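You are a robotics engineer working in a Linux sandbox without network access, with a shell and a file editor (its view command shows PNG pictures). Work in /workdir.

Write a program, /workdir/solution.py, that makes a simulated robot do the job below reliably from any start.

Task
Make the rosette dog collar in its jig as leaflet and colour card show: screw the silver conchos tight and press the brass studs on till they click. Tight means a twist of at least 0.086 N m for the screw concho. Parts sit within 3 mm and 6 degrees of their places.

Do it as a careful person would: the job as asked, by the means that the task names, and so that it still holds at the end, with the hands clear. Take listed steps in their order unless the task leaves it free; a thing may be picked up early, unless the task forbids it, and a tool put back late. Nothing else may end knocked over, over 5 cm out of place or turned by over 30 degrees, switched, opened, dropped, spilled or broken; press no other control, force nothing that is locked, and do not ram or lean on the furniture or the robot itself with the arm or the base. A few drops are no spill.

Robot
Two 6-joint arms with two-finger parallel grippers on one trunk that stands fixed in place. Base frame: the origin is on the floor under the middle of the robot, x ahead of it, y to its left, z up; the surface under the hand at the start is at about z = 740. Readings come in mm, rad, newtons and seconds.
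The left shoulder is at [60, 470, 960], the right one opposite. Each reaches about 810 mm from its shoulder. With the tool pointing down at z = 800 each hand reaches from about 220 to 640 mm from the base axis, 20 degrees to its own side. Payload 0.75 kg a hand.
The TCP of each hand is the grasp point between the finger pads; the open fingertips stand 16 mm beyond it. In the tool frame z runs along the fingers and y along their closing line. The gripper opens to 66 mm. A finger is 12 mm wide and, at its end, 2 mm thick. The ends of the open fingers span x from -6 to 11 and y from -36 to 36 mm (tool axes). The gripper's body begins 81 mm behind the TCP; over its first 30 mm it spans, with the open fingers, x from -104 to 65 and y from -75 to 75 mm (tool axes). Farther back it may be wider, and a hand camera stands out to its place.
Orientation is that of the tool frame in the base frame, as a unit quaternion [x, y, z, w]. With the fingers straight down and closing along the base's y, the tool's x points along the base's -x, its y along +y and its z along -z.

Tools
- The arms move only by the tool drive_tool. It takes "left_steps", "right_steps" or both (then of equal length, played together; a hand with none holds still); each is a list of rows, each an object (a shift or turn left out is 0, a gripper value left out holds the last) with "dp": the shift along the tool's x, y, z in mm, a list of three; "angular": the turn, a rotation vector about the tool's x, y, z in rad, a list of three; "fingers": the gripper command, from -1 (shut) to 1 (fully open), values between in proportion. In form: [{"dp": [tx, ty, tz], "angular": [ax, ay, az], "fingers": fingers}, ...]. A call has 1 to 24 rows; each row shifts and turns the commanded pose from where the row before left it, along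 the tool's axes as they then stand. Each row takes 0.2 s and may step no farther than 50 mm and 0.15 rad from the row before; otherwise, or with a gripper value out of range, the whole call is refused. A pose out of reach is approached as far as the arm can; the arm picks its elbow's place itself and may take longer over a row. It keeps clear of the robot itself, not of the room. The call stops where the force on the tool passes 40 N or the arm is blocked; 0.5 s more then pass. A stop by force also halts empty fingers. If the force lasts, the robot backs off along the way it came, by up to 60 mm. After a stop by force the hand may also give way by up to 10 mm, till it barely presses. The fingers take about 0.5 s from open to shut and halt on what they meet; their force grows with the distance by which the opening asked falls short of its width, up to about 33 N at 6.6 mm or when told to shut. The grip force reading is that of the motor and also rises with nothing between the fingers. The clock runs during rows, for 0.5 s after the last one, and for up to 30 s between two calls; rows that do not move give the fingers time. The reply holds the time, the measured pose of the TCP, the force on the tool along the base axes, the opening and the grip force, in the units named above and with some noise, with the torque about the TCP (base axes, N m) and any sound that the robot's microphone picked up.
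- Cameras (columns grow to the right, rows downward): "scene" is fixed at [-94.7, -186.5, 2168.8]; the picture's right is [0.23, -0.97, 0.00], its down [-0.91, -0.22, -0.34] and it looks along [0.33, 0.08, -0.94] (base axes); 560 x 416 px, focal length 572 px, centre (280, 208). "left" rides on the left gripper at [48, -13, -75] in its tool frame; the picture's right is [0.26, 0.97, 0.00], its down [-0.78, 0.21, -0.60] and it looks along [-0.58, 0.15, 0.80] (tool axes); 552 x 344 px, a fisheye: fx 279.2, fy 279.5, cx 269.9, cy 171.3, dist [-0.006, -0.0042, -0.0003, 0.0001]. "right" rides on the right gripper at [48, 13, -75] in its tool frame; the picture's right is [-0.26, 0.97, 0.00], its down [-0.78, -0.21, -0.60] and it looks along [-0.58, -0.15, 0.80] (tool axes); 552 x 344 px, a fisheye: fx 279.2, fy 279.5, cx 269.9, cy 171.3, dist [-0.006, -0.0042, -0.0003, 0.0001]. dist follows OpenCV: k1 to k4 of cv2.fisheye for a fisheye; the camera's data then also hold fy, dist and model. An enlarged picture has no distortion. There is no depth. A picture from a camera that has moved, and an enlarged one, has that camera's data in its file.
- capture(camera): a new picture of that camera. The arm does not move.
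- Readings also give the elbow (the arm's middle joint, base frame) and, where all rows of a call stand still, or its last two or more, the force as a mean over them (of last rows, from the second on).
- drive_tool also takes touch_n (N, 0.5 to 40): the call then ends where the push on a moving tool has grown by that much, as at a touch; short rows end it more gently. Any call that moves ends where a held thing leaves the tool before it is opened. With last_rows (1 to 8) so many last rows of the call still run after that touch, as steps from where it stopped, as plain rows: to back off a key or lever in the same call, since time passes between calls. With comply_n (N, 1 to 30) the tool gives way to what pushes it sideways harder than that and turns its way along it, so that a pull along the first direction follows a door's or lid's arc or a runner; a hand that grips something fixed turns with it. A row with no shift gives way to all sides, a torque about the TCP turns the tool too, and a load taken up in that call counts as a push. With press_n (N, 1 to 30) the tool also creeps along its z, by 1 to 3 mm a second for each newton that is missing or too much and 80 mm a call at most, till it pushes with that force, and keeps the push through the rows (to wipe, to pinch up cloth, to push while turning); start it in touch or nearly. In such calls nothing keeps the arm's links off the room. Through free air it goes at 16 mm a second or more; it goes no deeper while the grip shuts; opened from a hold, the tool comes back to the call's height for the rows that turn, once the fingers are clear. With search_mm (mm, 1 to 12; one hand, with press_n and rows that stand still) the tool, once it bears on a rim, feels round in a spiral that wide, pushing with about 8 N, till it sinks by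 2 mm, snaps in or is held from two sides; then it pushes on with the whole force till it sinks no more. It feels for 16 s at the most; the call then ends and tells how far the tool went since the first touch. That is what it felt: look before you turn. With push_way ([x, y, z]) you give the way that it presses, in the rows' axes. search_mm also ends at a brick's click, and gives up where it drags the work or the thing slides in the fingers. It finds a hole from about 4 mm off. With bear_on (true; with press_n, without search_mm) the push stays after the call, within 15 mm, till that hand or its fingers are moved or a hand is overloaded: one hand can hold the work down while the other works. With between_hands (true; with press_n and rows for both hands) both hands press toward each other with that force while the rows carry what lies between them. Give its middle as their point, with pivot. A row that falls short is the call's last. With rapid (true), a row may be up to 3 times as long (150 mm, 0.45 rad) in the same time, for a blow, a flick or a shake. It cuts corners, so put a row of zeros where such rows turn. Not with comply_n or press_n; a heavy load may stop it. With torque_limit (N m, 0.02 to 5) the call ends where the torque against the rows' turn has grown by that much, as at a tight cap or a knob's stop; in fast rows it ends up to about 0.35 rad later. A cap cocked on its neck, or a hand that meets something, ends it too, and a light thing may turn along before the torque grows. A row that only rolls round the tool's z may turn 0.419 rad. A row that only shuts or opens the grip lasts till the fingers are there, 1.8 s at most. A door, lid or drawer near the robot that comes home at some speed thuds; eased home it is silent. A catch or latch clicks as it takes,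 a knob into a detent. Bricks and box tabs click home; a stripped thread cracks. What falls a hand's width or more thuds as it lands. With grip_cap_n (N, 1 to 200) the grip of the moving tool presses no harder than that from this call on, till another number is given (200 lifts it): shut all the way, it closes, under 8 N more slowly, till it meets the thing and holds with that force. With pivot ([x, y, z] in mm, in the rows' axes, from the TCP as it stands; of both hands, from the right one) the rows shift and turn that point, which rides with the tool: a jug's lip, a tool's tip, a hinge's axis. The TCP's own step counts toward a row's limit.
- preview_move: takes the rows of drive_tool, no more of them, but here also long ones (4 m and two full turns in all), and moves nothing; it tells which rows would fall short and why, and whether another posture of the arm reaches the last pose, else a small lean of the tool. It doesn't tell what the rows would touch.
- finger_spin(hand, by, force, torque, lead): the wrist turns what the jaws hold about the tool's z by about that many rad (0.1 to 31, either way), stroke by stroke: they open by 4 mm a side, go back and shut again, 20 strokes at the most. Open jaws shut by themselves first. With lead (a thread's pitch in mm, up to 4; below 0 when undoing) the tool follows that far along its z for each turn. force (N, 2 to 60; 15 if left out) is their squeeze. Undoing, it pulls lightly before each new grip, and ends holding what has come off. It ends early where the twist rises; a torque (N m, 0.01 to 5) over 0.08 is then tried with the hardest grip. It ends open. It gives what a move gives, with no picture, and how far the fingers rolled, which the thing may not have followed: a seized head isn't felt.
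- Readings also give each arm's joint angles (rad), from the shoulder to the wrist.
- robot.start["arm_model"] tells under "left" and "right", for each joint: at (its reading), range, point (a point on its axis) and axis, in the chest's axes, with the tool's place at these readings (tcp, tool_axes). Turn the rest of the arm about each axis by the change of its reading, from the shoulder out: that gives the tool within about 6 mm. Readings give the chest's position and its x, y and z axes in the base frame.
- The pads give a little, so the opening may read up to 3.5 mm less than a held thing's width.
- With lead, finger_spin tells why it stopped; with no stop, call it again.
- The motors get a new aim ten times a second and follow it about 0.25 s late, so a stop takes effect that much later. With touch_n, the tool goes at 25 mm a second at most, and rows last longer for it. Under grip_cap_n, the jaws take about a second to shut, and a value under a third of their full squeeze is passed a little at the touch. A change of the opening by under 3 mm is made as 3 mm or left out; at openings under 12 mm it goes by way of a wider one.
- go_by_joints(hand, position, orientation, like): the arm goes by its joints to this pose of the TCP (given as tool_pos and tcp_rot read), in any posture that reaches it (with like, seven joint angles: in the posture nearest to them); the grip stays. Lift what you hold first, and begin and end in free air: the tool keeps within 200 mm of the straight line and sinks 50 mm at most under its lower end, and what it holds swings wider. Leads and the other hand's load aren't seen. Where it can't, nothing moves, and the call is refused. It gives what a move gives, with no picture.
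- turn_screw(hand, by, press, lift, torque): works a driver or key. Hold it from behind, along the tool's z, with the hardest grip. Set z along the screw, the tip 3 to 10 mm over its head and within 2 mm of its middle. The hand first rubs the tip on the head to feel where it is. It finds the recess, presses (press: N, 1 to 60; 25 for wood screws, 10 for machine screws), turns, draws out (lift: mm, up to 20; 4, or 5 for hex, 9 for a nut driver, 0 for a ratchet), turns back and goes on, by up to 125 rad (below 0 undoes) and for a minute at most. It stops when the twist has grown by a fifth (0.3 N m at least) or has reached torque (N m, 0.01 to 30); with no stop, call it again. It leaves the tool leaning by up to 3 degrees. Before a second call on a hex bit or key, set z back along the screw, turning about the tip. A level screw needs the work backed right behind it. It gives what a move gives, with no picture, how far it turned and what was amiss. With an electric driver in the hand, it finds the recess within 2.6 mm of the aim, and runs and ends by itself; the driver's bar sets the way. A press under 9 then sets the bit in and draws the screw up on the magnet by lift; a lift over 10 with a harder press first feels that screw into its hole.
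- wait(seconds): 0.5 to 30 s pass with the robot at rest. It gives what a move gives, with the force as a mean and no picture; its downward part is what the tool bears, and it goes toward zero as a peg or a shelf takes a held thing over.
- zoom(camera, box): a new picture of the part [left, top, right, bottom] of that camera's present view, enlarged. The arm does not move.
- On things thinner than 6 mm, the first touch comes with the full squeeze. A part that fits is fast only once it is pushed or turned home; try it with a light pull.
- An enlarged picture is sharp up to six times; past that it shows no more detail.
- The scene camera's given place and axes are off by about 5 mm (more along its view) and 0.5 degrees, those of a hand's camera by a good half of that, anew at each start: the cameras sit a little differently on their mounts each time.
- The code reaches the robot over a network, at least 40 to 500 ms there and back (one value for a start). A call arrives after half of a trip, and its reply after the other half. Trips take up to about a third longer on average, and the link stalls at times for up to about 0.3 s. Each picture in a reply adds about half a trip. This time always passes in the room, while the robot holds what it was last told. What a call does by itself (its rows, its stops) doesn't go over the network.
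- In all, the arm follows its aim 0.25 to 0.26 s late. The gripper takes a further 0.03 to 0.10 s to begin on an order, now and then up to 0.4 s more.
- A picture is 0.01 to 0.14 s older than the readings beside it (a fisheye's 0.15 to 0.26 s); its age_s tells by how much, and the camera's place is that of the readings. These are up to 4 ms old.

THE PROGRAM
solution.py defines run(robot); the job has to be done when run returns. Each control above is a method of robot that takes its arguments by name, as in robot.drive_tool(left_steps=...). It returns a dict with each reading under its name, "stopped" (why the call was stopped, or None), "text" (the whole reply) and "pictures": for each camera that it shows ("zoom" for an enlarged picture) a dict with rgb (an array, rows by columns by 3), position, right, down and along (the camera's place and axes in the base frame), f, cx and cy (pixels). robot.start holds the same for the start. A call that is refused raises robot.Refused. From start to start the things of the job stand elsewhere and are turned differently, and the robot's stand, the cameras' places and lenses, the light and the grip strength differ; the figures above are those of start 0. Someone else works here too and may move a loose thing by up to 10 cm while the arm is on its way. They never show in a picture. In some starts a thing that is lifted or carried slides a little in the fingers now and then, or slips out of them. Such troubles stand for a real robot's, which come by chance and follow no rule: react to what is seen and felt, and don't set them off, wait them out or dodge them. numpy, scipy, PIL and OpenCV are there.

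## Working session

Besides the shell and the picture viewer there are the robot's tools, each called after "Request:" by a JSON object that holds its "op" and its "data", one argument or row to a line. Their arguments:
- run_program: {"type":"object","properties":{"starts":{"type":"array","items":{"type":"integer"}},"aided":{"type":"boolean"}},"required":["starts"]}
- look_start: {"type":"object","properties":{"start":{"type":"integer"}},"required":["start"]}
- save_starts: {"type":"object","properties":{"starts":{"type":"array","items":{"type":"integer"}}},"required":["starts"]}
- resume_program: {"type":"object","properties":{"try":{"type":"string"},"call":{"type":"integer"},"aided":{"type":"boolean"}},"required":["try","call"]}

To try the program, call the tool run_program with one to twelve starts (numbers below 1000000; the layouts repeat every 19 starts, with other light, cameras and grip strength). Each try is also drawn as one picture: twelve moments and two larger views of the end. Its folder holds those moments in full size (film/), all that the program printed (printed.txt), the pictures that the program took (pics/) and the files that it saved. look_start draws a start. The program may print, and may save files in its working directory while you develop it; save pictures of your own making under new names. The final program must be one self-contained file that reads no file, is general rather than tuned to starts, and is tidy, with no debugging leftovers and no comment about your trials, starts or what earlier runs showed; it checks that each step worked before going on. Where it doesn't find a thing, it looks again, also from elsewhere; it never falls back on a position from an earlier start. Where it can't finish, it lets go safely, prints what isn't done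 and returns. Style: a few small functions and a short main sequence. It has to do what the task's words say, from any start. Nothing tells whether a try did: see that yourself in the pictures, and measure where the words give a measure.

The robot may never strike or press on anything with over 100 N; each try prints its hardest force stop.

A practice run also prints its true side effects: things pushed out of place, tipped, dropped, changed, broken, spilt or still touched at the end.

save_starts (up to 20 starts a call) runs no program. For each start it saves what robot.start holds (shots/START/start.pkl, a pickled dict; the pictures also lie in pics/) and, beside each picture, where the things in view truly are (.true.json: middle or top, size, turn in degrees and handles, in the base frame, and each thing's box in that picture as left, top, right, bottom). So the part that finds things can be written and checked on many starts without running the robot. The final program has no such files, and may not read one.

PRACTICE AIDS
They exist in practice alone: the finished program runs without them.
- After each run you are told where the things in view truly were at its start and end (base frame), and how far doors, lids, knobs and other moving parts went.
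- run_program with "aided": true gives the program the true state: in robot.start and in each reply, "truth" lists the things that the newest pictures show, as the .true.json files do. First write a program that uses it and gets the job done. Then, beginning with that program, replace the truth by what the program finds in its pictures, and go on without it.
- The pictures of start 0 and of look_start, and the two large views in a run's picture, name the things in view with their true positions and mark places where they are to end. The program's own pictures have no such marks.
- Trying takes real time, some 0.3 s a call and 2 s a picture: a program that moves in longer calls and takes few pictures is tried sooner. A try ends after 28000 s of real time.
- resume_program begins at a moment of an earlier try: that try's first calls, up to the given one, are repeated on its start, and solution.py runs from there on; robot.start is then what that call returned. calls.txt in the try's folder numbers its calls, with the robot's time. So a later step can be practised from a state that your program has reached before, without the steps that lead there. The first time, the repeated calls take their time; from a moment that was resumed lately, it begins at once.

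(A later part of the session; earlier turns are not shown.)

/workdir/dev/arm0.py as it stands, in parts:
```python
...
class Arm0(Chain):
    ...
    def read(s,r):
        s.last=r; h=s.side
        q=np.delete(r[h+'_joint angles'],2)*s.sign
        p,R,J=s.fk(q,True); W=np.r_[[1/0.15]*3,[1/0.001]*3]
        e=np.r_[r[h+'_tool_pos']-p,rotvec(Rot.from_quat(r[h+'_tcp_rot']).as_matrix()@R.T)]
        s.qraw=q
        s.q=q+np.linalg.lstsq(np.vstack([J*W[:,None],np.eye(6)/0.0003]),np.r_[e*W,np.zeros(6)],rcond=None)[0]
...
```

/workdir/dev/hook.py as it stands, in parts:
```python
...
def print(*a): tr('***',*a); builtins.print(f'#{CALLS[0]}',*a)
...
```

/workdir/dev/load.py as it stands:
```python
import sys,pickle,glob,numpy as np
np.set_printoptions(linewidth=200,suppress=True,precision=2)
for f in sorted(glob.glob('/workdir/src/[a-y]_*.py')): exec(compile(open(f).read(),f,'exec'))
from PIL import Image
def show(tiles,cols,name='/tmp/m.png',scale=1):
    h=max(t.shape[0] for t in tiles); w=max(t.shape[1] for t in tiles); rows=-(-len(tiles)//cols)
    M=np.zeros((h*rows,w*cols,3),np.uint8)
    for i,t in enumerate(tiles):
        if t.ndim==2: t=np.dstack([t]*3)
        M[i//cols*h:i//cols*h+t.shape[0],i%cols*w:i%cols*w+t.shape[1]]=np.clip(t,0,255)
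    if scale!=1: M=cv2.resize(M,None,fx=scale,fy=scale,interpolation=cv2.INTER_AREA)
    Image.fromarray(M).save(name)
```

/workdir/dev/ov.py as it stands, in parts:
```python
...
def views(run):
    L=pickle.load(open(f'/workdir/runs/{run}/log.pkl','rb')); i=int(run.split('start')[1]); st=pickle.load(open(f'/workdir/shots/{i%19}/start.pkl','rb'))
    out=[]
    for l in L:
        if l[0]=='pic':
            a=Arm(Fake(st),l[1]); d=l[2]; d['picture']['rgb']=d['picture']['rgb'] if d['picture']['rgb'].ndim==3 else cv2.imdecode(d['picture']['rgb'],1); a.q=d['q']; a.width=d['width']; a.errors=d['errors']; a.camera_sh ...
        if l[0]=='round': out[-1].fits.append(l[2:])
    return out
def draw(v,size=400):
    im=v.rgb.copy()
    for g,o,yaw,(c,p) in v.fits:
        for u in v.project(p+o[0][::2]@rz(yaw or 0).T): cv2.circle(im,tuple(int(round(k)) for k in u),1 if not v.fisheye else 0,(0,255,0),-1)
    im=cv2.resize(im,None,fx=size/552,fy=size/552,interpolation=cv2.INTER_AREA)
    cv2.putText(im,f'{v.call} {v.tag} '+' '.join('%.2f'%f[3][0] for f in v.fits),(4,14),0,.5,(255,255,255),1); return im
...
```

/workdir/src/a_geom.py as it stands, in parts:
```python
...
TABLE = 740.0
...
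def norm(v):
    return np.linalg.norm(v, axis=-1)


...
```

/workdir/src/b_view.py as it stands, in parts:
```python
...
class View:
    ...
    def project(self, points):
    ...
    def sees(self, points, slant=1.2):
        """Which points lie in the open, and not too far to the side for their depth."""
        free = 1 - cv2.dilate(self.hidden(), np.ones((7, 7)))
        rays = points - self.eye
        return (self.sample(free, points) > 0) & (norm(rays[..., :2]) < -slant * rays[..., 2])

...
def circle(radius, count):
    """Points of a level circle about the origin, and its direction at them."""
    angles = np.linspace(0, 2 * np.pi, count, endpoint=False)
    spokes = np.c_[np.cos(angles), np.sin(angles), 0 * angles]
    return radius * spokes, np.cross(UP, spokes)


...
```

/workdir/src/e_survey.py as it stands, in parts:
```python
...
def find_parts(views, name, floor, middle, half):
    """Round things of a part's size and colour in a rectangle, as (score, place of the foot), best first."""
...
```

Request:
{"op": "run_program", "data": {
  "starts": [124,126,135,138,141,142,125,127,128,129,130,131]
}}

```text
start 124: the program ran to its end; ended at 3691 s after 1595 calls; force stops 0; side effects: none; picture: runs/061_start124/film.png
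truly, at the start (base frame, mm): face strap middle [507.0, -34.0, 756.0], turned -91.0 degrees; large leather rosette middle [489.0, 293.0, 760.0], turned -102.0 degrees; large leather rosette middle [477.0, 237.0, 760.0], turned -102.0 degrees; large leather rosette middle [502.0, 350.0, 760.0], turned -102.0 degrees; small leather rosette middle [418.0, 249.0, 760.0], turned -102.0 degrees; small leather rosette middle [443.0, 363.0, 760.0], turned -102.0 degrees; small leather rosette middle [431.0, 306.0, 760.0], turned -102.0 degrees; screw concho middle [418.0, -11.0, 745.0], turned -104.0 degrees; screw concho middle [501.0, -245.0, 745.0], turned -20.0 degrees; screw concho middle [547.0, -361.0, 745.0], turned -165.0 degrees; brass stud middle [444.0, 90.0, 746.0], turned 74.0 degrees; brass stud middle [458.0, 43.0, 746.0], turned -109.0 degrees; brass stud middle [388.0, 65.0, 746.0], turned -79.0 degrees; brass stud middle [407.0, -213.0, 746.0], turned -176.0 degrees; brass stud middle [464.0, -397.0, 746.0], turned -106.0 degrees; brass stud middle [452.0, -163.0, 746.0], turned 69.0 degrees
truly, at the end (base frame, mm): face strap middle [586.0, -30.0, 758.0], turned -90.0 degrees; large leather rosette middle [586.0, 55.0, 762.0], turned -179.0 degrees; large leather rosette middle [586.0, -30.0, 762.0], turned -57.0 degrees; large leather rosette middle [587.0, -116.0, 762.0], turned -118.0 degrees; small leather rosette middle [586.0, 55.0, 767.0], turned -60.0 degrees; small leather rosette middle [587.0, -30.0, 767.0], turned 153.0 degrees; small leather rosette middle [586.0, -116.0, 767.0], turned -118.0 degrees; screw concho middle [587.0, 55.0, 774.0], turned -140.0 degrees; screw concho middle [587.0, -30.0, 774.0], turned 13.0 degrees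; screw concho middle [587.0, -115.0, 774.0], turned -132.0 degrees; brass stud middle [587.0, 95.0, 766.0], turned 53.0 degrees; brass stud middle [587.0, 122.0, 766.0], turned -98.0 degrees; brass stud middle [587.0, 12.0, 766.0], turned -3.0 degrees; brass stud middle [587.0, -73.0, 766.0], turned 127.0 degrees; brass stud middle [587.0, -182.0, 766.0], turned -49.0 degrees; brass stud middle [587.0, -155.0, 766.0], turned 34.0 degrees
#1595 The collar is done.
#1595 t 3691 cpu 434

start 126: the program ran to its end; ended at 3707 s after 1823 calls; force stops 0; side effects: none; picture: runs/061_start126/film.png
truly, at the start (base frame, mm): face strap middle [488.0, 78.0, 756.0], turned -102.0 degrees; large leather rosette middle [504.0, 348.0, 760.0], turned -89.0 degrees; large leather rosette middle [506.0, 290.0, 760.0], turned -89.0 degrees; large leather rosette middle [503.0, 406.0, 760.0], turned -89.0 degrees; small leather rosette middle [446.0, 289.0, 760.0], turned -89.0 degrees; small leather rosette middle [443.0, 405.0, 760.0], turned -89.0 degrees; small leather rosette middle [444.0, 347.0, 760.0], turned -89.0 degrees; screw concho middle [415.0, 51.0, 745.0], turned -8.0 degrees; screw concho middle [393.0, -223.0, 745.0], turned -141.0 degrees; screw concho middle [490.0, -123.0, 745.0], turned -128.0 degrees; brass stud middle [376.0, 329.0, 746.0], turned 41.0 degrees; brass stud middle [407.0, 211.0, 746.0], turned 66.0 degrees; brass stud middle [398.0, -139.0, 746.0], turned 38.0 degrees; brass stud middle [468.0, -195.0, 746.0], turned -171.0 degrees; brass stud middle [623.0, -310.0, 746.0], turned 82.0 degrees; brass stud middle [507.0, -181.0, 746.0], turned 159.0 degrees
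truly, at the end (base frame, mm): face strap middle [586.0, 69.0, 758.0], turned -90.0 degrees; large leather rosette middle [587.0, 155.0, 762.0], turned -150.0 degrees; large leather rosette middle [586.0, 69.0, 762.0], turned -153.0 degrees; large leather rosette middle [587.0, -16.0, 762.0], turned -179.0 degrees; small leather rosette middle [586.0, 155.0, 767.0], turned -119.0 degrees; small leather rosette middle [586.0, 70.0, 767.0], turned 177.0 degrees; small leather rosette middle [586.0, -16.0, 767.0], turned 153.0 degrees; screw concho middle [587.0, 154.0, 774.0], turned -40.0 degrees; screw concho middle [587.0, -16.0, 774.0], turned -68.0 degrees; screw concho middle [587.0, 69.0, 774.0], turned -65.0 degrees; brass stud middle [587.0, 221.0, 766.0], turned 76.0 degrees; brass stud middle [587.0, 194.0, 766.0], turned 40.0 degrees; brass stud middle [587.0, 112.0, 766.0], turned 62.0 degrees; brass stud middle [587.0, 27.0, 766.0], turned -121.0 degrees; brass stud middle [587.0, -56.0, 766.0], turned 137.0 degrees; brass stud middle [587.0, -83.0, 766.0], turned 126.0 degrees
#256 small yellow rosette: the part does not find its post
#657 concho on post 3: stopped in row 9 (left hand): the held thing left the tool; the commanded pose is now the measured one
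#1507 stud on post 4: the stud part is out of reach
#1515 stud on post 4: the stud part is out of reach
#1605 stud on post 6: the stud part has slipped
#1651 stud on post 6: the part does not find its post
#1823 The collar is done.
#1823 t 3707 cpu 465

start 135: the program ran to its end; ended at 3282 s after 1460 calls; force stops 0; side effects: none; picture: runs/061_start135/film.png
truly, at the start (base frame, mm): face strap middle [507.0, 35.0, 756.0], turned -87.0 degrees; large leather rosette middle [489.0, 305.0, 760.0], turned -92.0 degrees; large leather rosette middle [487.0, 247.0, 760.0], turned -92.0 degrees; large leather rosette middle [491.0, 363.0, 760.0], turned -92.0 degrees; small leather rosette middle [427.0, 249.0, 760.0], turned -92.0 degrees; small leather rosette middle [431.0, 365.0, 760.0], turned -92.0 degrees; small leather rosette middle [429.0, 307.0, 760.0], turned -92.0 degrees; screw concho middle [412.0, -35.0, 745.0], turned -126.0 degrees; screw concho middle [428.0, -282.0, 745.0], turned 111.0 degrees; screw concho middle [596.0, -427.0, 745.0], turned 110.0 degrees; brass stud middle [430.0, 45.0, 746.0], turned 66.0 degrees; brass stud middle [610.0, 303.0, 746.0], turned -113.0 degrees; brass stud middle [451.0, 178.0, 746.0], turned 142.0 degrees; brass stud middle [529.0, -200.0, 746.0], turned 125.0 degrees; brass stud middle [494.0, -177.0, 746.0], turned 156.0 degrees; rosette board middle [459.0, 306.0, 752.0], turned -92.0 degrees
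truly, at the end (base frame, mm): face strap middle [587.0, 20.0, 758.0], turned -90.0 degrees; large leather rosette middle [586.0, 105.0, 762.0], turned -152.0 degrees; large leather rosette middle [587.0, 19.0, 762.0], turned 178.0 degrees; large leather rosette middle [587.0, -65.0, 762.0], turned -153.0 degrees; small leather rosette middle [586.0, 105.0, 767.0], turned -63.0 degrees; small leather rosette middle [587.0, 19.0, 767.0], turned 177.0 degrees; small leather rosette middle [587.0, -65.0, 767.0], turned -122.0 degrees; screw concho middle [587.0, 105.0, 774.0], turned -151.0 degrees; screw concho middle [587.0, 20.0, 774.0], turned 145.0 degrees; screw concho middle [587.0, -65.0, 774.0], turned 140.0 degrees; brass stud middle [587.0, 172.0, 766.0], turned 94.0 degrees; brass stud middle [587.0, 63.0, 766.0], turned -109.0 degrees; brass stud middle [587.0, 145.0, 766.0], turned 114.0 degrees; brass stud middle [587.0, -132.0, 766.0], turned 110.0 degrees; brass stud middle [587.0, -22.0, 766.0], turned 1.0 degrees; brass stud middle [587.0, -105.0, 766.0], turned 126.0 degrees
#1338 stud on post 6: the part does not find its post
#1460 The collar is done.
#1460 t 3282 cpu 442

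start 138: the program ran to its end; ended at 3971 s after 1767 calls; force stops 0; side effects: none; picture: runs/061_start138/film.png
truly, at the start (base frame, mm): face strap middle [507.0, -24.0, 756.0], turned -87.0 degrees; large leather rosette middle [502.0, 263.0, 760.0], turned -92.0 degrees; large leather rosette middle [500.0, 205.0, 760.0], turned -92.0 degrees; large leather rosette middle [504.0, 321.0, 760.0], turned -92.0 degrees; small leather rosette middle [440.0, 207.0, 760.0], turned -92.0 degrees; small leather rosette middle [444.0, 323.0, 760.0], turned -92.0 degrees; small leather rosette middle [442.0, 265.0, 760.0], turned -92.0 degrees; screw concho middle [639.0, -459.0, 745.0], turned -166.0 degrees; screw concho middle [481.0, -275.0, 745.0], turned 48.0 degrees; screw concho middle [586.0, -403.0, 745.0], turned 23.0 degrees; brass stud middle [396.0, 384.0, 746.0], turned 122.0 degrees; brass stud middle [386.0, 165.0, 746.0], turned -60.0 degrees; brass stud middle [405.0, 51.0, 746.0], turned 5.0 degrees; brass stud middle [392.0, -58.0, 746.0], turned -110.0 degrees; brass stud middle [366.0, -107.0, 746.0], turned -123.0 degrees; brass stud middle [493.0, -208.0, 746.0], turned -87.0 degrees
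truly, at the end (base frame, mm): face strap middle [586.0, -30.0, 758.0], turned -90.0 degrees; large leather rosette middle [586.0, 55.0, 762.0], turned -147.0 degrees; large leather rosette middle [586.0, -29.0, 762.0], turned -179.0 degrees; large leather rosette middle [587.0, -116.0, 762.0], turned -119.0 degrees; small leather rosette middle [586.0, 55.0, 767.0], turned -149.0 degrees; small leather rosette middle [586.0, -29.0, 767.0], turned 152.0 degrees; small leather rosette middle [586.0, -116.0, 767.0], turned -119.0 degrees; screw concho middle [587.0, -30.0, 774.0], turned -127.0 degrees; screw concho middle [587.0, 55.0, 774.0], turned 14.0 degrees; screw concho middle [587.0, -115.0, 774.0], turned 52.0 degrees; brass stud middle [586.0, 122.0, 766.0], turned 27.0 degrees; brass stud middle [587.0, -182.0, 766.0], turned -88.0 degrees; brass stud middle [586.0, 95.0, 766.0], turned 57.0 degrees; brass stud middle [587.0, 12.0, 766.0], turned -73.0 degrees; brass stud middle [587.0, -155.0, 766.0], turned 137.0 degrees; brass stud middle [587.0, -73.0, 766.0], turned -125.0 degrees
truly, parts that move: light switch rocker turns from -7 (shut) to 7 (open) degrees: 7 at the start, 7 to 7 on the way, 7 at the end
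#219 large purple rosette: the purple part does not show between the fingers
#223 large purple rosette: the purple part is not where it was
#1767 The collar is done.
#1767 t 3971 cpu 453

start 141: the program ran to its end; ended at 3493 s after 1541 calls; force stops 0; side effects: none; picture: runs/061_start141/film.png
truly, at the start (base frame, mm): face strap middle [518.0, -7.0, 756.0], turned -89.0 degrees; large leather rosette middle [498.0, 324.0, 760.0], turned -86.0 degrees; large leather rosette middle [503.0, 266.0, 760.0], turned -86.0 degrees; large leather rosette middle [494.0, 382.0, 760.0], turned -86.0 degrees; small leather rosette middle [443.0, 262.0, 760.0], turned -86.0 degrees; small leather rosette middle [434.0, 377.0, 760.0], turned -86.0 degrees; small leather rosette middle [438.0, 319.0, 760.0], turned -86.0 degrees; screw concho middle [532.0, -299.0, 745.0], turned -35.0 degrees; screw concho middle [452.0, -113.0, 745.0], turned 28.0 degrees; screw concho middle [412.0, -196.0, 745.0], turned 39.0 degrees; brass stud middle [385.0, -58.0, 746.0], turned 134.0 degrees; brass stud middle [440.0, 92.0, 746.0], turned 132.0 degrees; brass stud middle [479.0, -274.0, 746.0], turned 138.0 degrees; brass stud middle [412.0, 137.0, 746.0], turned -52.0 degrees; brass stud middle [468.0, 55.0, 746.0], turned -8.0 degrees; rosette board middle [468.0, 322.0, 752.0], turned -86.0 degrees
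truly, at the end (base frame, mm): face strap middle [587.0, 20.0, 758.0], turned -90.0 degrees; large leather rosette middle [587.0, 105.0, 762.0], turned -151.0 degrees; large leather rosette middle [588.0, 19.0, 762.0], turned -61.0 degrees; large leather rosette middle [587.0, -65.0, 762.0], turned -118.0 degrees; small leather rosette middle [587.0, 105.0, 767.0], turned -151.0 degrees; small leather rosette middle [588.0, 19.0, 767.0], turned -179.0 degrees; small leather rosette middle [587.0, -65.0, 767.0], turned -118.0 degrees; screw concho middle [587.0, 105.0, 774.0], turned -3.0 degrees; screw concho middle [587.0, 20.0, 774.0], turned 52.0 degrees; screw concho middle [587.0, -65.0, 774.0], turned 89.0 degrees; brass stud middle [587.0, -105.0, 766.0], turned 86.0 degrees; brass stud middle [587.0, 172.0, 766.0], turned 135.0 degrees; brass stud middle [587.0, -132.0, 766.0], turned 98.0 degrees; brass stud middle [587.0, -23.0, 766.0], turned -147.0 degrees; brass stud middle [587.0, 62.0, 766.0], turned -97.0 degrees; brass stud middle [587.0, 145.0, 766.0], turned 13.0 degrees
#668 concho on post 5: the concho part is not where it was
#1541 The collar is done.
#1541 t 3492 cpu 441

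start 142: the program ran to its end; ended at 3298 s after 1521 calls; force stops 0; side effects: none; picture: runs/061_start142/film.png
truly, at the start (base frame, mm): face strap middle [501.0, 16.0, 756.0], turned -90.0 degrees; large leather rosette middle [492.0, 315.0, 760.0], turned -92.0 degrees; large leather rosette middle [490.0, 257.0, 760.0], turned -92.0 degrees; large leather rosette middle [494.0, 373.0, 760.0], turned -92.0 degrees; small leather rosette middle [430.0, 260.0, 760.0], turned -92.0 degrees; small leather rosette middle [434.0, 376.0, 760.0], turned -92.0 degrees; small leather rosette middle [432.0, 318.0, 760.0], turned -92.0 degrees; screw concho middle [441.0, -150.0, 745.0], turned -64.0 degrees; screw concho middle [596.0, -286.0, 745.0], turned 72.0 degrees; screw concho middle [461.0, -224.0, 745.0], turned -176.0 degrees; brass stud middle [440.0, -77.0, 746.0], turned 73.0 degrees; brass stud middle [390.0, -29.0, 746.0], turned 135.0 degrees; brass stud middle [389.0, -132.0, 746.0], turned -151.0 degrees; brass stud middle [450.0, 181.0, 746.0], turned 53.0 degrees; brass stud middle [526.0, -376.0, 746.0], turned 147.0 degrees; brass stud middle [546.0, 128.0, 746.0], turned -10.0 degrees
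truly, at the end (base frame, mm): face strap middle [586.0, 21.0, 758.0], turned -90.0 degrees; large leather rosette middle [586.0, 105.0, 762.0], turned -147.0 degrees; large leather rosette middle [587.0, 19.0, 762.0], turned -179.0 degrees; large leather rosette middle [586.0, -64.0, 762.0], turned -148.0 degrees; small leather rosette middle [586.0, 104.0, 767.0], turned -60.0 degrees; small leather rosette middle [586.0, 20.0, 767.0], turned -179.0 degrees; small leather rosette middle [586.0, -65.0, 767.0], turned -118.0 degrees; screw concho middle [586.0, 105.0, 774.0], turned -119.0 degrees; screw concho middle [586.0, 20.0, 774.0], turned 101.0 degrees; screw concho middle [587.0, -65.0, 774.0], turned -142.0 degrees; brass stud middle [586.0, 62.0, 766.0], turned 91.0 degrees; brass stud middle [586.0, 145.0, 766.0], turned 163.0 degrees; brass stud middle [587.0, -105.0, 766.0], turned 151.0 degrees; brass stud middle [587.0, -132.0, 766.0], turned 20.0 degrees; brass stud middle [587.0, -23.0, 766.0], turned -129.0 degrees; brass stud middle [586.0, 172.0, 766.0], turned 3.0 degrees
#1521 The collar is done.
#1521 t 3298 cpu 436

start 125: the program ran to its end; ended at 3492 s after 1463 calls; force stops 0; side effects: none; picture: runs/061_start125/film.png
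truly, at the start (base frame, mm): face strap middle [407.0, 3.0, 756.0], turned -95.0 degrees; large leather rosette middle [379.0, 335.0, 760.0], turned -96.0 degrees; large leather rosette middle [373.0, 277.0, 760.0], turned -96.0 degrees; large leather rosette middle [385.0, 392.0, 760.0], turned -96.0 degrees; small leather rosette middle [314.0, 283.0, 760.0], turned -96.0 degrees; small leather rosette middle [325.0, 398.0, 760.0], turned -96.0 degrees; small leather rosette middle [319.0, 340.0, 760.0], turned -96.0 degrees; screw concho middle [423.0, -400.0, 745.0], turned -110.0 degrees; screw concho middle [343.0, -340.0, 745.0], turned 154.0 degrees; screw concho middle [341.0, -84.0, 745.0], turned -14.0 degrees; brass stud middle [384.0, 222.0, 746.0], turned -2.0 degrees; brass stud middle [440.0, -278.0, 746.0], turned 100.0 degrees; brass stud middle [330.0, 113.0, 746.0], turned -107.0 degrees; brass stud middle [303.0, -2.0, 746.0], turned 62.0 degrees; brass stud middle [415.0, -238.0, 746.0], turned -72.0 degrees; brass stud middle [291.0, 172.0, 746.0], turned 61.0 degrees
truly, at the end (base frame, mm): face strap middle [487.0, 19.0, 758.0], turned -90.0 degrees; large leather rosette middle [486.0, 105.0, 762.0], turned -148.0 degrees; large leather rosette middle [486.0, 21.0, 762.0], turned -57.0 degrees; large leather rosette middle [487.0, -66.0, 762.0], turned 152.0 degrees; small leather rosette middle [486.0, 105.0, 767.0], turned -58.0 degrees; small leather rosette middle [487.0, 20.0, 767.0], turned -178.0 degrees; small leather rosette middle [487.0, -66.0, 767.0], turned 121.0 degrees; screw concho middle [487.0, 20.0, 774.0], turned -43.0 degrees; screw concho middle [487.0, -65.0, 774.0], turned -157.0 degrees; screw concho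 middle [487.0, 105.0, 774.0], turned 8.0 degrees; brass stud middle [487.0, 62.0, 766.0], turned -47.0 degrees; brass stud middle [487.0, -105.0, 766.0], turned 132.0 degrees; brass stud middle [487.0, 145.0, 766.0], turned -81.0 degrees; brass stud middle [487.0, 172.0, 766.0], turned 88.0 degrees; brass stud middle [487.0, -23.0, 766.0], turned -3.0 degrees; brass stud middle [487.0, -132.0, 766.0], turned 62.0 degrees
truly, parts that move: door lever turns from 0 (shut) to 40 (open) degrees: -0 at the start, -0 to -0 on the way, -0 at the end
#84 face strap: stopped in row 4 (left hand): the held thing left the tool; the commanded pose is now the measured one
#869 concho on post 7: the concho part is not where it was
#1463 The collar is done.
#1463 t 3492 cpu 431

start 127: the program ran to its end; ended at 3070 s after 1502 calls; force stops 0; side effects: none; picture: runs/061_start127/film.png
truly, at the start (base frame, mm): face strap middle [394.0, 108.0, 756.0], turned -85.0 degrees; large leather rosette middle [382.0, 413.0, 760.0], turned -82.0 degrees; large leather rosette middle [390.0, 356.0, 760.0], turned -82.0 degrees; large leather rosette middle [374.0, 470.0, 760.0], turned -82.0 degrees; small leather rosette middle [330.0, 347.0, 760.0], turned -82.0 degrees; small leather rosette middle [314.0, 462.0, 760.0], turned -82.0 degrees; small leather rosette middle [322.0, 405.0, 760.0], turned -82.0 degrees; screw concho middle [287.0, 18.0, 745.0], turned 73.0 degrees; screw concho middle [547.0, -229.0, 745.0], turned -146.0 degrees; screw concho middle [419.0, -274.0, 745.0], turned 112.0 degrees; brass stud middle [338.0, 73.0, 746.0], turned 42.0 degrees; brass stud middle [411.0, -103.0, 746.0], turned -168.0 degrees; brass stud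 middle [363.0, -137.0, 746.0], turned -141.0 degrees; brass stud middle [332.0, 168.0, 746.0], turned -54.0 degrees; brass stud middle [329.0, 281.0, 746.0], turned -69.0 degrees; brass stud middle [305.0, -160.0, 746.0], turned 122.0 degrees
truly, at the end (base frame, mm): face strap middle [487.0, 70.0, 758.0], turned -90.0 degrees; large leather rosette middle [487.0, 155.0, 762.0], turned -120.0 degrees; large leather rosette middle [487.0, 70.0, 762.0], turned -149.0 degrees; large leather rosette middle [486.0, -15.0, 762.0], turned 153.0 degrees; small leather rosette middle [487.0, 155.0, 767.0], turned -120.0 degrees; small leather rosette middle [487.0, 69.0, 767.0], turned -178.0 degrees; small leather rosette middle [487.0, -16.0, 767.0], turned -180.0 degrees; screw concho middle [487.0, 155.0, 774.0], turned -137.0 degrees; screw concho middle [487.0, -15.0, 774.0], turned -128.0 degrees; screw concho middle [487.0, 70.0, 774.0], turned 30.0 degrees; brass stud middle [487.0, 195.0, 766.0], turned 85.0 degrees; brass stud middle [487.0, 112.0, 766.0], turned -116.0 degrees; brass stud middle [487.0, -55.0, 766.0], turned -176.0 degrees; brass stud middle [487.0, 222.0, 766.0], turned -58.0 degrees; brass stud middle [487.0, -82.0, 766.0], turned -77.0 degrees; brass stud middle [487.0, 27.0, 766.0], turned 50.0 degrees
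#1502 The collar is done.
#1502 t 3070 cpu 429

start 128: the program ran to its end; ended at 3182 s after 1472 calls; force stops 0; side effects: none; picture: runs/061_start128/film.png
truly, at the start (base frame, mm): face strap middle [443.0, -26.0, 756.0], turned -93.0 degrees; large leather rosette middle [420.0, 322.0, 760.0], turned -92.0 degrees; large leather rosette middle [418.0, 264.0, 760.0], turned -92.0 degrees; large leather rosette middle [422.0, 379.0, 760.0], turned -92.0 degrees; small leather rosette middle [358.0, 265.0, 760.0], turned -92.0 degrees; small leather rosette middle [362.0, 381.0, 760.0], turned -92.0 degrees; small leather rosette middle [360.0, 323.0, 760.0], turned -92.0 degrees; screw concho middle [466.0, -264.0, 745.0], turned 61.0 degrees; screw concho middle [409.0, -254.0, 745.0], turned 143.0 degrees; screw concho middle [368.0, -334.0, 745.0], turned 165.0 degrees; brass stud middle [346.0, -83.0, 746.0], turned -111.0 degrees; brass stud middle [381.0, -66.0, 746.0], turned -140.0 degrees; brass stud middle [440.0, 191.0, 746.0], turned 177.0 degrees; brass stud middle [370.0, -17.0, 746.0], turned -160.0 degrees; brass stud middle [492.0, 34.0, 746.0], turned -85.0 degrees; brass stud middle [347.0, 113.0, 746.0], turned -36.0 degrees
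truly, at the end (base frame, mm): face strap middle [536.0, 20.0, 758.0], turned -90.0 degrees; large leather rosette middle [537.0, 104.0, 762.0], turned -150.0 degrees; large leather rosette middle [536.0, 19.0, 762.0], turned -32.0 degrees; large leather rosette middle [537.0, -66.0, 762.0], turned 151.0 degrees; small leather rosette middle [537.0, 104.0, 767.0], turned -150.0 degrees; small leather rosette middle [537.0, 19.0, 767.0], turned 148.0 degrees; small leather rosette middle [537.0, -66.0, 767.0], turned 151.0 degrees; screw concho middle [537.0, -65.0, 774.0], turned 80.0 degrees; screw concho middle [537.0, 20.0, 774.0], turned -168.0 degrees; screw concho middle [537.0, 105.0, 774.0], turned 84.0 degrees; brass stud middle [537.0, 145.0, 766.0], turned -89.0 degrees; brass stud middle [537.0, 62.0, 766.0], turned -120.0 degrees; brass stud middle [537.0, -132.0, 766.0], turned 139.0 degrees; brass stud middle [537.0, -23.0, 766.0], turned 172.0 degrees; brass stud middle [537.0, -105.0, 766.0], turned -109.0 degrees; brass stud middle [537.0, 172.0, 766.0], turned 7.0 degrees
#1472 The collar is done.
#1472 t 3182 cpu 430

start 129: the program ran to its end; ended at 3236 s after 1500 calls; force stops 0; side effects: none; picture: runs/061_start129/film.png
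truly, at the start (base frame, mm): face strap middle [401.0, -15.0, 756.0], turned -89.0 degrees; large leather rosette middle [387.0, 296.0, 760.0], turned -92.0 degrees; large leather rosette middle [384.0, 238.0, 760.0], turned -92.0 degrees; large leather rosette middle [389.0, 354.0, 760.0], turned -92.0 degrees; small leather rosette middle [324.0, 240.0, 760.0], turned -92.0 degrees; small leather rosette middle [329.0, 356.0, 760.0], turned -92.0 degrees; small leather rosette middle [327.0, 298.0, 760.0], turned -92.0 degrees; screw concho middle [343.0, 140.0, 745.0], turned -76.0 degrees; screw concho middle [307.0, 74.0, 745.0], turned -157.0 degrees; screw concho middle [389.0, -331.0, 745.0], turned -26.0 degrees; brass stud middle [272.0, -60.0, 746.0], turned -29.0 degrees; brass stud middle [567.0, 289.0, 746.0], turned -54.0 degrees; brass stud middle [271.0, 300.0, 746.0], turned -82.0 degrees; brass stud middle [345.0, -159.0, 746.0], turned -1.0 degrees; brass stud middle [301.0, -303.0, 746.0], turned 42.0 degrees; brass stud middle [378.0, -215.0, 746.0], turned -154.0 degrees
truly, at the end (base frame, mm): face strap middle [487.0, 21.0, 758.0], turned -90.0 degrees; large leather rosette middle [487.0, 105.0, 762.0], turned -121.0 degrees; large leather rosette middle [488.0, 20.0, 762.0], turned -150.0 degrees; large leather rosette middle [488.0, -65.0, 762.0], turned 151.0 degrees; small leather rosette middle [487.0, 105.0, 767.0], turned -58.0 degrees; small leather rosette middle [488.0, 20.0, 767.0], turned -180.0 degrees; small leather rosette middle [487.0, -65.0, 767.0], turned 152.0 degrees; screw concho middle [488.0, -64.0, 774.0], turned -151.0 degrees; screw concho middle [488.0, 106.0, 774.0], turned 119.0 degrees; screw concho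 middle [488.0, 21.0, 774.0], turned -125.0 degrees; brass stud middle [488.0, 63.0, 766.0], turned -2.0 degrees; brass stud middle [488.0, 173.0, 766.0], turned -69.0 degrees; brass stud middle [488.0, 146.0, 766.0], turned -18.0 degrees; brass stud middle [488.0, -104.0, 766.0], turned -26.0 degrees; brass stud middle [488.0, -131.0, 766.0], turned 12.0 degrees; brass stud middle [488.0, -22.0, 766.0], turned -94.0 degrees
#321 small orange rosette: the orange rosette does not lie flat
#346 concho on post 3: the concho part does not show between the fingers
#350 concho on post 3: the concho part is not where it was
#948 concho on post 7: no loose concho part is to be seen
#1500 The collar is done.
#1500 t 3236 cpu 456

start 130: the program ran to its end; ended at 3500 s after 1499 calls; force stops 0; side effects: none; picture: runs/061_start130/film.png
truly, at the start (base frame, mm): face strap middle [405.0, 26.0, 756.0], turned -94.0 degrees; large leather rosette middle [396.0, 356.0, 760.0], turned -90.0 degrees; large leather rosette middle [396.0, 298.0, 760.0], turned -90.0 degrees; large leather rosette middle [397.0, 414.0, 760.0], turned -90.0 degrees; small leather rosette middle [336.0, 298.0, 760.0], turned -90.0 degrees; small leather rosette middle [337.0, 414.0, 760.0], turned -90.0 degrees; small leather rosette middle [336.0, 356.0, 760.0], turned -90.0 degrees; screw concho middle [454.0, -276.0, 745.0], turned 6.0 degrees; screw concho middle [325.0, 34.0, 745.0], turned 124.0 degrees; brass stud middle [295.0, 196.0, 746.0], turned -29.0 degrees; brass stud middle [340.0, 172.0, 746.0], turned 98.0 degrees; brass stud middle [429.0, -208.0, 746.0], turned 67.0 degrees; brass stud middle [355.0, -212.0, 746.0], turned 70.0 degrees; brass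 stud middle [341.0, -132.0, 746.0], turned -5.0 degrees; brass stud middle [302.0, -128.0, 746.0], turned 137.0 degrees; rosette board middle [366.0, 356.0, 752.0], turned -90.0 degrees
truly, at the end (base frame, mm): face strap middle [487.0, 20.0, 758.0], turned -90.0 degrees; large leather rosette middle [487.0, 105.0, 762.0], turned -148.0 degrees; large leather rosette middle [487.0, 20.0, 762.0], turned -147.0 degrees; large leather rosette middle [487.0, -65.0, 762.0], turned 151.0 degrees; small leather rosette middle [487.0, 105.0, 767.0], turned -148.0 degrees; small leather rosette middle [487.0, 20.0, 767.0], turned -178.0 degrees; small leather rosette middle [487.0, -65.0, 767.0], turned 118.0 degrees; screw concho middle [487.0, 20.0, 774.0], turned 47.0 degrees; screw concho middle [487.0, -65.0, 774.0], turned 20.0 degrees; screw concho middle [487.0, 105.0, 774.0], turned 67.0 degrees; brass stud middle [487.0, 145.0, 766.0], turned -56.0 degrees; brass stud middle [487.0, 172.0, 766.0], turned 93.0 degrees; brass stud middle [487.0, -22.0, 766.0], turned 134.0 degrees; brass stud middle [487.0, -132.0, 766.0], turned 45.0 degrees; brass stud middle [487.0, -105.0, 766.0], turned -41.0 degrees; brass stud middle [487.0, 63.0, 766.0], turned 156.0 degrees
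truly, parts that move: door lever turns from 0 (shut) to 40 (open) degrees: -0 at the start, -0 to -0 on the way, -0 at the end; light switch rocker turns from -7 (shut) to 7 (open) degrees: 7 at the start, 7 to 7 on the way, 7 at the end
#320 concho on post 3: the concho part is not where it was
#1499 The collar is done.
#1499 t 3500 cpu 433

start 131: the program ran to its end; ended at 3533 s after 1481 calls; force stops 0; side effects: none; picture: runs/061_start131/film.png
truly, at the start (base frame, mm): face strap middle [360.0, -70.0, 756.0], turned -88.0 degrees; large leather rosette middle [345.0, 243.0, 760.0], turned -95.0 degrees; large leather rosette middle [340.0, 185.0, 760.0], turned -95.0 degrees; large leather rosette middle [350.0, 301.0, 760.0], turned -95.0 degrees; small leather rosette middle [280.0, 190.0, 760.0], turned -95.0 degrees; small leather rosette middle [290.0, 306.0, 760.0], turned -95.0 degrees; small leather rosette middle [285.0, 248.0, 760.0], turned -95.0 degrees; screw concho middle [245.0, -384.0, 745.0], turned 23.0 degrees; screw concho middle [235.0, -323.0, 745.0], turned -82.0 degrees; screw concho middle [287.0, -97.0, 745.0], turned 25.0 degrees; brass stud middle [258.0, 5.0, 746.0], turned 83.0 degrees; brass stud middle [290.0, 93.0, 746.0], turned 145.0 degrees; brass stud middle [265.0, -30.0, 746.0], turned -51.0 degrees; brass stud middle [299.0, -305.0, 746.0], turned 140.0 degrees; brass stud middle [353.0, -487.0, 746.0], turned 101.0 degrees; brass stud middle [293.0, -197.0, 746.0], turned 53.0 degrees
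truly, at the end (base frame, mm): face strap middle [437.0, -80.0, 758.0], turned -90.0 degrees; large leather rosette middle [437.0, 6.0, 762.0], turned -149.0 degrees; large leather rosette middle [437.0, -80.0, 762.0], turned -179.0 degrees; large leather rosette middle [437.0, -165.0, 762.0], turned -177.0 degrees; small leather rosette middle [437.0, 6.0, 767.0], turned -59.0 degrees; small leather rosette middle [436.0, -80.0, 767.0], turned 147.0 degrees; small leather rosette middle [436.0, -165.0, 767.0], turned -117.0 degrees; screw concho middle [437.0, -80.0, 774.0], turned 93.0 degrees; screw concho middle [437.0, -165.0, 774.0], turned 1.0 degrees; screw concho middle [437.0, 5.0, 774.0], turned 82.0 degrees; brass stud middle [437.0, 45.0, 766.0], turned 122.0 degrees; brass stud middle [437.0, -37.0, 766.0], turned 131.0 degrees; brass stud middle [437.0, 72.0, 766.0], turned -28.0 degrees; brass stud middle [437.0, -122.0, 766.0], turned 171.0 degrees; brass stud middle [437.0, -232.0, 766.0], turned 159.0 degrees; brass stud middle [437.0, -205.0, 766.0], turned 45.0 degrees
#1481 The collar is done.
#1481 t 3533 cpu 438
```

```bash
cd /workdir
awk -F'[# ]' '($2>=1495 && $2<=1535) || ($2>=1590 && $2<=1612)' runs/061_start126/trace.txt | cut -c1-130; echo; awk -F'[# ]' '($2>=305 && $2<=362) || ($2>=905 && $2<=985)' runs/061_start129/trace.txt | cut -c1-130 | grep -v petals | head -60
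```

```text
#1495 bear 0.3 [594.31 187.66 758.36] [-11.7, 8.6, 2.3]
#1496 ===== stud on post 4 t 3102 cpu 420
#1501 sight stud fish [ 405.66 -141.8   739.85] d [ 0.06 -0.95 -0.15] yaw 0.0 c 0.92
#1504 level 3 left h -42 l 35 [ 1.65 -0.01 -3.9 ]
#1504 post [592.4  105.95 760.5 ] d [ 0.4  -0.61  0.  ] c 0.86
#1507 sight stud fish [ 406.17 -142.39  739.93] d [ 0.51 -0.59 -0.07] yaw 0.0 c 0.92
#1507 *** stud on post 4: the stud part is out of reach
#1509 sight stud fish [ 404.84 -141.7   739.89] d [-0.08 -0.56 -0.11] yaw 0.0 c 0.91
#1512 level 3 left h -42 l 35 [ 1.22 -0.01 -4.2 ]
#1512 post [591.97 106.03 760.2 ] d [ 0.41 -0.54  0.  ] c 0.84
#1515 sight stud fish [ 405.9  -142.51  739.86] d [-0.19 -0.81 -0.14] yaw 0.0 c 0.92
#1515 *** stud on post 4: the stud part is out of reach
#1517 sight stud fish [ 404.5  -141.57  739.89] d [-0.15 -0.3  -0.11] yaw 0.0 c 0.90
#1520 level 3 left h -42 l 35 [ 1.67  0.01 -4.2 ]
#1520 post [592.42 105.95 760.2 ] d [ 0.41 -0.63  0.  ] c 0.85
#1522 sight stud fish [ 405.78 -141.9   739.93] d [ 0.03 -0.33 -0.07] yaw 0.0 c 0.91
#1525 sight stud zoom [ 405.35 -142.06  733.56] d [-0.44 -0.16 -6.36] yaw 0.0 c 0.97
#1530 settle left 5 calls [ 0.11 -0.86 -1.77] 0.2 deg q2 0.70
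#1531 lower by 1.2 in 1 [ 0.37 -0.68  0.6 ]
#1590 settle left 2 calls [ 0.36 -0.17 -0.41] 0.2 deg q2 1.41
#1591 lower by 2.6 in 1 [-0.04  0.72 -0.66]
#1597 sight stud zoom [596.    15.28 761.86] d [ 3.54 -3.24 -2.43] yaw 0.0 c 0.22
#1599 LAY DOWN stud [400.35   0.   740.  ]
#1604 lower by 7.9 in 3 [0.02 0.53 0.57]
#1605 *** stud on post 6: the stud part has slipped
#1609 sight stud fish [399.98   1.04 740.12] d [ 0.44 -0.27  0.12] yaw 0.0 c 0.91
#1612 level 5 left h -57 l 42 [ 1.87 -0.05 -5.7 ]
#1612 post [592.57  19.36 758.7 ] d [ 0.35 -2.17  0.  ] c 0.84

#307 lower by 3.5 in 3 [ 0.81 -0.94  3.62]
#308 RUB 2.2 [ 0.73 -1.32 -3.58]
#311 lower by 3.5 in 3 [ 0.92 -1.32  3.42]
#311 thread end [ 0.92 -1.32 -3.68]
#312 bear 0.3 [486.89 -65.33 765.28] [-3.5, 5.5, 4.2]
#315 sight orange zoom [488.18 -65.4  764.75] d [0.48 0.77 0.32] yaw 5.0 c 0.91
#315 sight orange zoom [488.19 -65.4  764.78] d [ 0.01 -0.    0.03] yaw 7.3 c 0.92
#321 lower by 11.0 in 5 [-0.25 -1.28  5.54]
#321 *** small orange rosette: the orange rosette does not lie flat
#322 bear 0.3 [487.82 -67.53 769.96] [5.1, -8.9, 4.6]
#330 sight purple zoom [488.87 -63.09 758.44] d [ 0.93  1.46 -1.56] yaw 25.0 c 0.89
#330 level 6 right h -6 l 35 [ 0.93  1.46 -1.56]
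#332 sight orange zoom [488.85 -64.02 763.22] d [-0.03 -0.93 -3.02] yaw 5.0 c 0.95
#332 sight orange zoom [488.85 -64.01 763.21] d [ 0.    0.01 -0.01] yaw 5.0 c 0.95
#332 ===== concho on post 3 t 712 cpu 90
#338 sight concho fish [345.67 138.05 740.06] d [-0.81  0.07  0.06] yaw 0.0 c 0.82
#341 sight teal zoom [487.9  102.64 759.11] d [-0.03 -2.81 -0.89] yaw 0.0 c 0.94
#341 level 2 left h 0 l 35 [-0.03 -2.81 -0.89]
#341 post [488.53 102.81 772.51] d [0.63 0.17 0.  ] c 0.77
#343 sight concho fish [345.25 138.45 740.14] d [-0.42  0.39  0.14] yaw 0.0 c 0.83
#346 sight concho zoom [344.29 136.74 746.05] d [-0.96 -1.71  5.91] yaw 0.0 c 0.14
#346 *** concho on post 3: the concho part does not show between the fingers
#350 *** concho on post 3: the concho part is not where it was
#352 sight concho fish [308.88  72.03 739.99] d [-0.41  0.29 -0.01] yaw 0.0 c 0.80
#355 sight teal zoom [487.72 102.88 758.82] d [-0.22 -2.57 -1.18] yaw 0.0 c 0.91
#355 level 2 left h 0 l 35 [-0.22 -2.57 -1.18]
#355 post [488.36 103.02 772.22] d [0.64 0.14 0.  ] c 0.77
#357 sight concho fish [308.66  72.02 740.04] d [-0.23 -0.    0.04] yaw 0.0 c 0.81
#360 sight concho zoom [308.8   71.51 739.4 ] d [ 0.14 -0.51 -0.65] yaw 0.0 c 0.94
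#361 settle left 1 calls [ 0.24  0.75 -1.07] 0.3 deg q2 1.17
#362 lower by 1.9 in 1 [-0.03  1.45 -0.4 ]
#907 sight concho zoom [487.6   17.35 768.28] d [ 0.11 -0.25 -0.18] yaw 9.4 c 0.86
#907 sight concho zoom [487.62  17.35 768.28] d [ 0.01 -0.    0.  ] yaw 9.4 c 0.86
#907 ===== concho on post 7 t 1958 cpu 301
#948 *** concho on post 7: no loose concho part is to be seen
#977 sight concho fish [366.84  51.47 740.04] d [0.06 0.18 0.04] yaw 0.0 c 0.83
#980 sight purple zoom [489.22 -64.27 758.3 ] d [ 1.28  0.28 -1.7 ] yaw 25.0 c 0.89
#980 level 6 right h -15 l 35 [ 1.28  0.28 -1.7 ]
#980 post [488.85 -64.32 771.7 ] d [-0.37 -0.04  0.  ] c 0.88
#983 sight concho fish [366.83  51.2  740.13] d [-0.   -0.26  0.13] yaw 0.0 c 0.82
```

View /workdir/runs/061_start129/film.png

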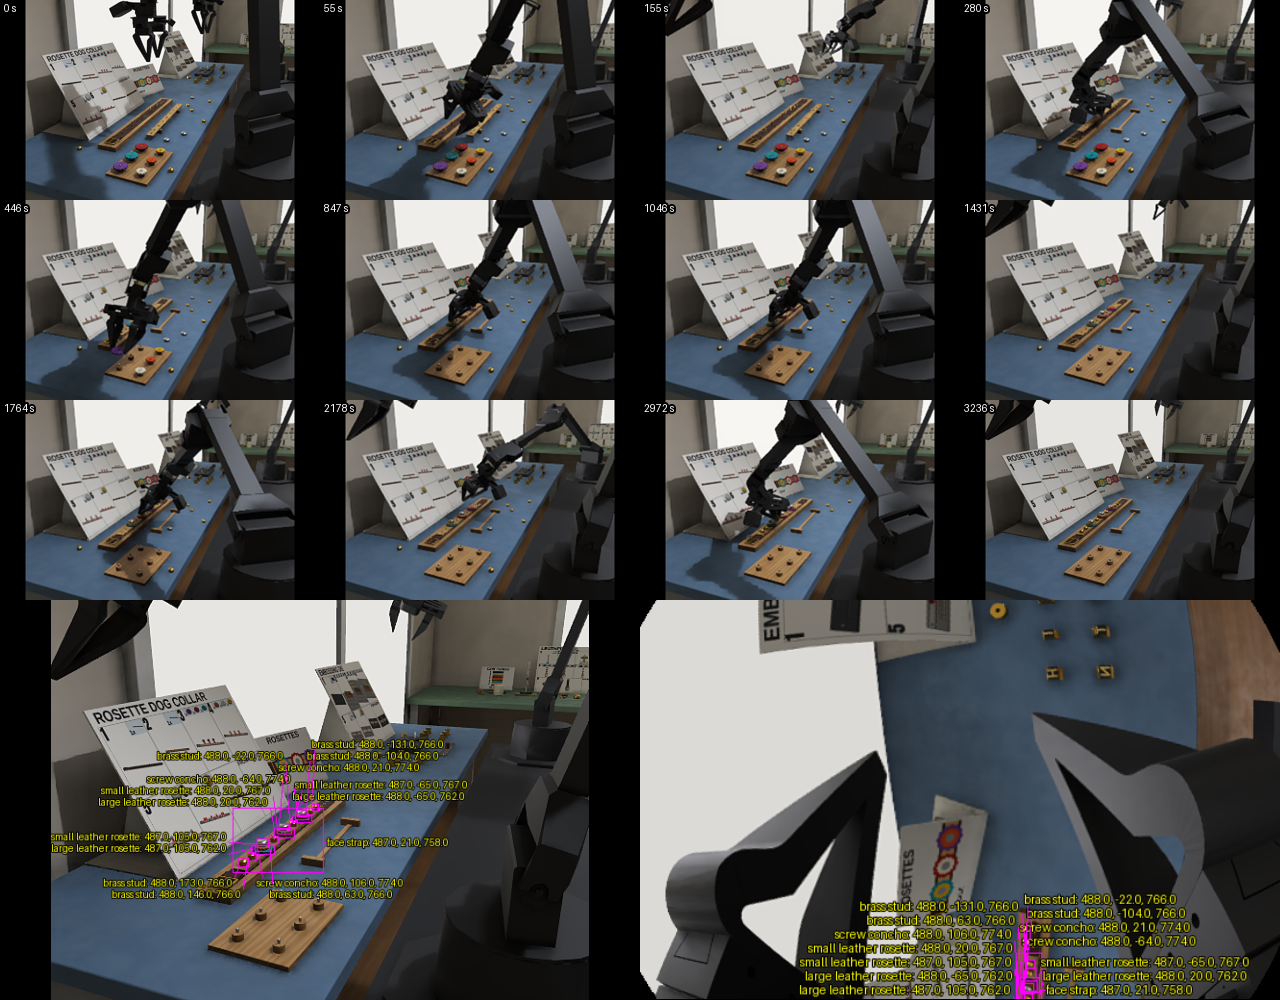

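```bash
cd /workdir; cat > dev/t76.py <<'E'
exec(open('/workdir/dev/ov.py').read().split("if __name__")[0])
V=views('061_start129'); P=np.array([366.8,51.4,740.]); T=[]
for v in V:
    if v.fisheye and (907<v.call<980 or v.call in(350,352,357)):
        r=[s for s in find_parts([v],'concho',TABLE,v.eye[:2],(170,170)) if norm(s[1]-P)<15]
        print(v.call,v.arm.side,v.eye.round(),(P-v.eye)[:2].round(),v.sees(P+circle(9,8)[0][None]).mean(),[(round(float(s),2)) for s,p in r[:2]])
        if norm((P-v.eye)[:2])<200:
            im=draw(v,540); u=v.project(P)*540/552; cv2.circle(im,tuple(int(k) for k in u),22,(255,0,255),1); T.append(im)
show(T[:9],3)
E
python3 dev/t76.py
```

```text
350 left [325. 138. 908.] [ 42. -86.] 0.5 []
352 left [291.  69. 909.] [ 75. -17.] 0.625 []
357 left [289.  70. 911.] [ 77. -18.] 0.625 []
914 right [ 337. -346.  925.] [ 30. 398.] 0.0 []
916 right [ 477. -348.  922.] [-110.  399.] 0.0 []
918 right [ 336. -208.  923.] [ 31. 259.] 0.0 []
921 right [ 338. -487.  924.] [ 29. 538.] 0.0 []
924 right [ 476. -209.  923.] [-110.  261.] 0.0 []
927 right [ 477. -488.  921.] [-111.  539.] 0.0 []
930 right [337. -67. 923.] [ 29. 119.] 0.0 []
932 right [478. -70. 924.] [-111.  121.] 0.0 []
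937 left [336.  85. 920.] [ 31. -34.] 0.75 []
939 left [475.  87. 921.] [-109.  -35.] 0.375 []
942 left [335. 224. 922.] [  32. -172.] 0.0 []
944 left [475. 226. 921.] [-109. -175.] 0.0 []
946 left [335. 365. 922.] [  31. -314.] 0.0 []
948 left [473. 365. 920.] [-107. -313.] 0.0 []
952 right [ 433. -273.  963.] [-66. 324.] 0.0 []
954 right [ 434. -412.  963.] [-67. 463.] 0.0 []
957 right [ 293. -272.  964.] [ 73. 324.] 0.0 []
959 right [ 293. -412.  963.] [ 73. 464.] 0.0 []
962 right [ 434. -133.  963.] [-67. 184.] 0.0 []
964 right [ 294. -130.  961.] [ 73. 181.] 0.0 []
969 left [432.  21. 963.] [-65.  30.] 0.0 []
971 left [293.  20. 959.] [74. 31.] 1.0 [0.77]
977 right [361.  34. 912.] [ 6. 17.] 1.0 [0.73]
```

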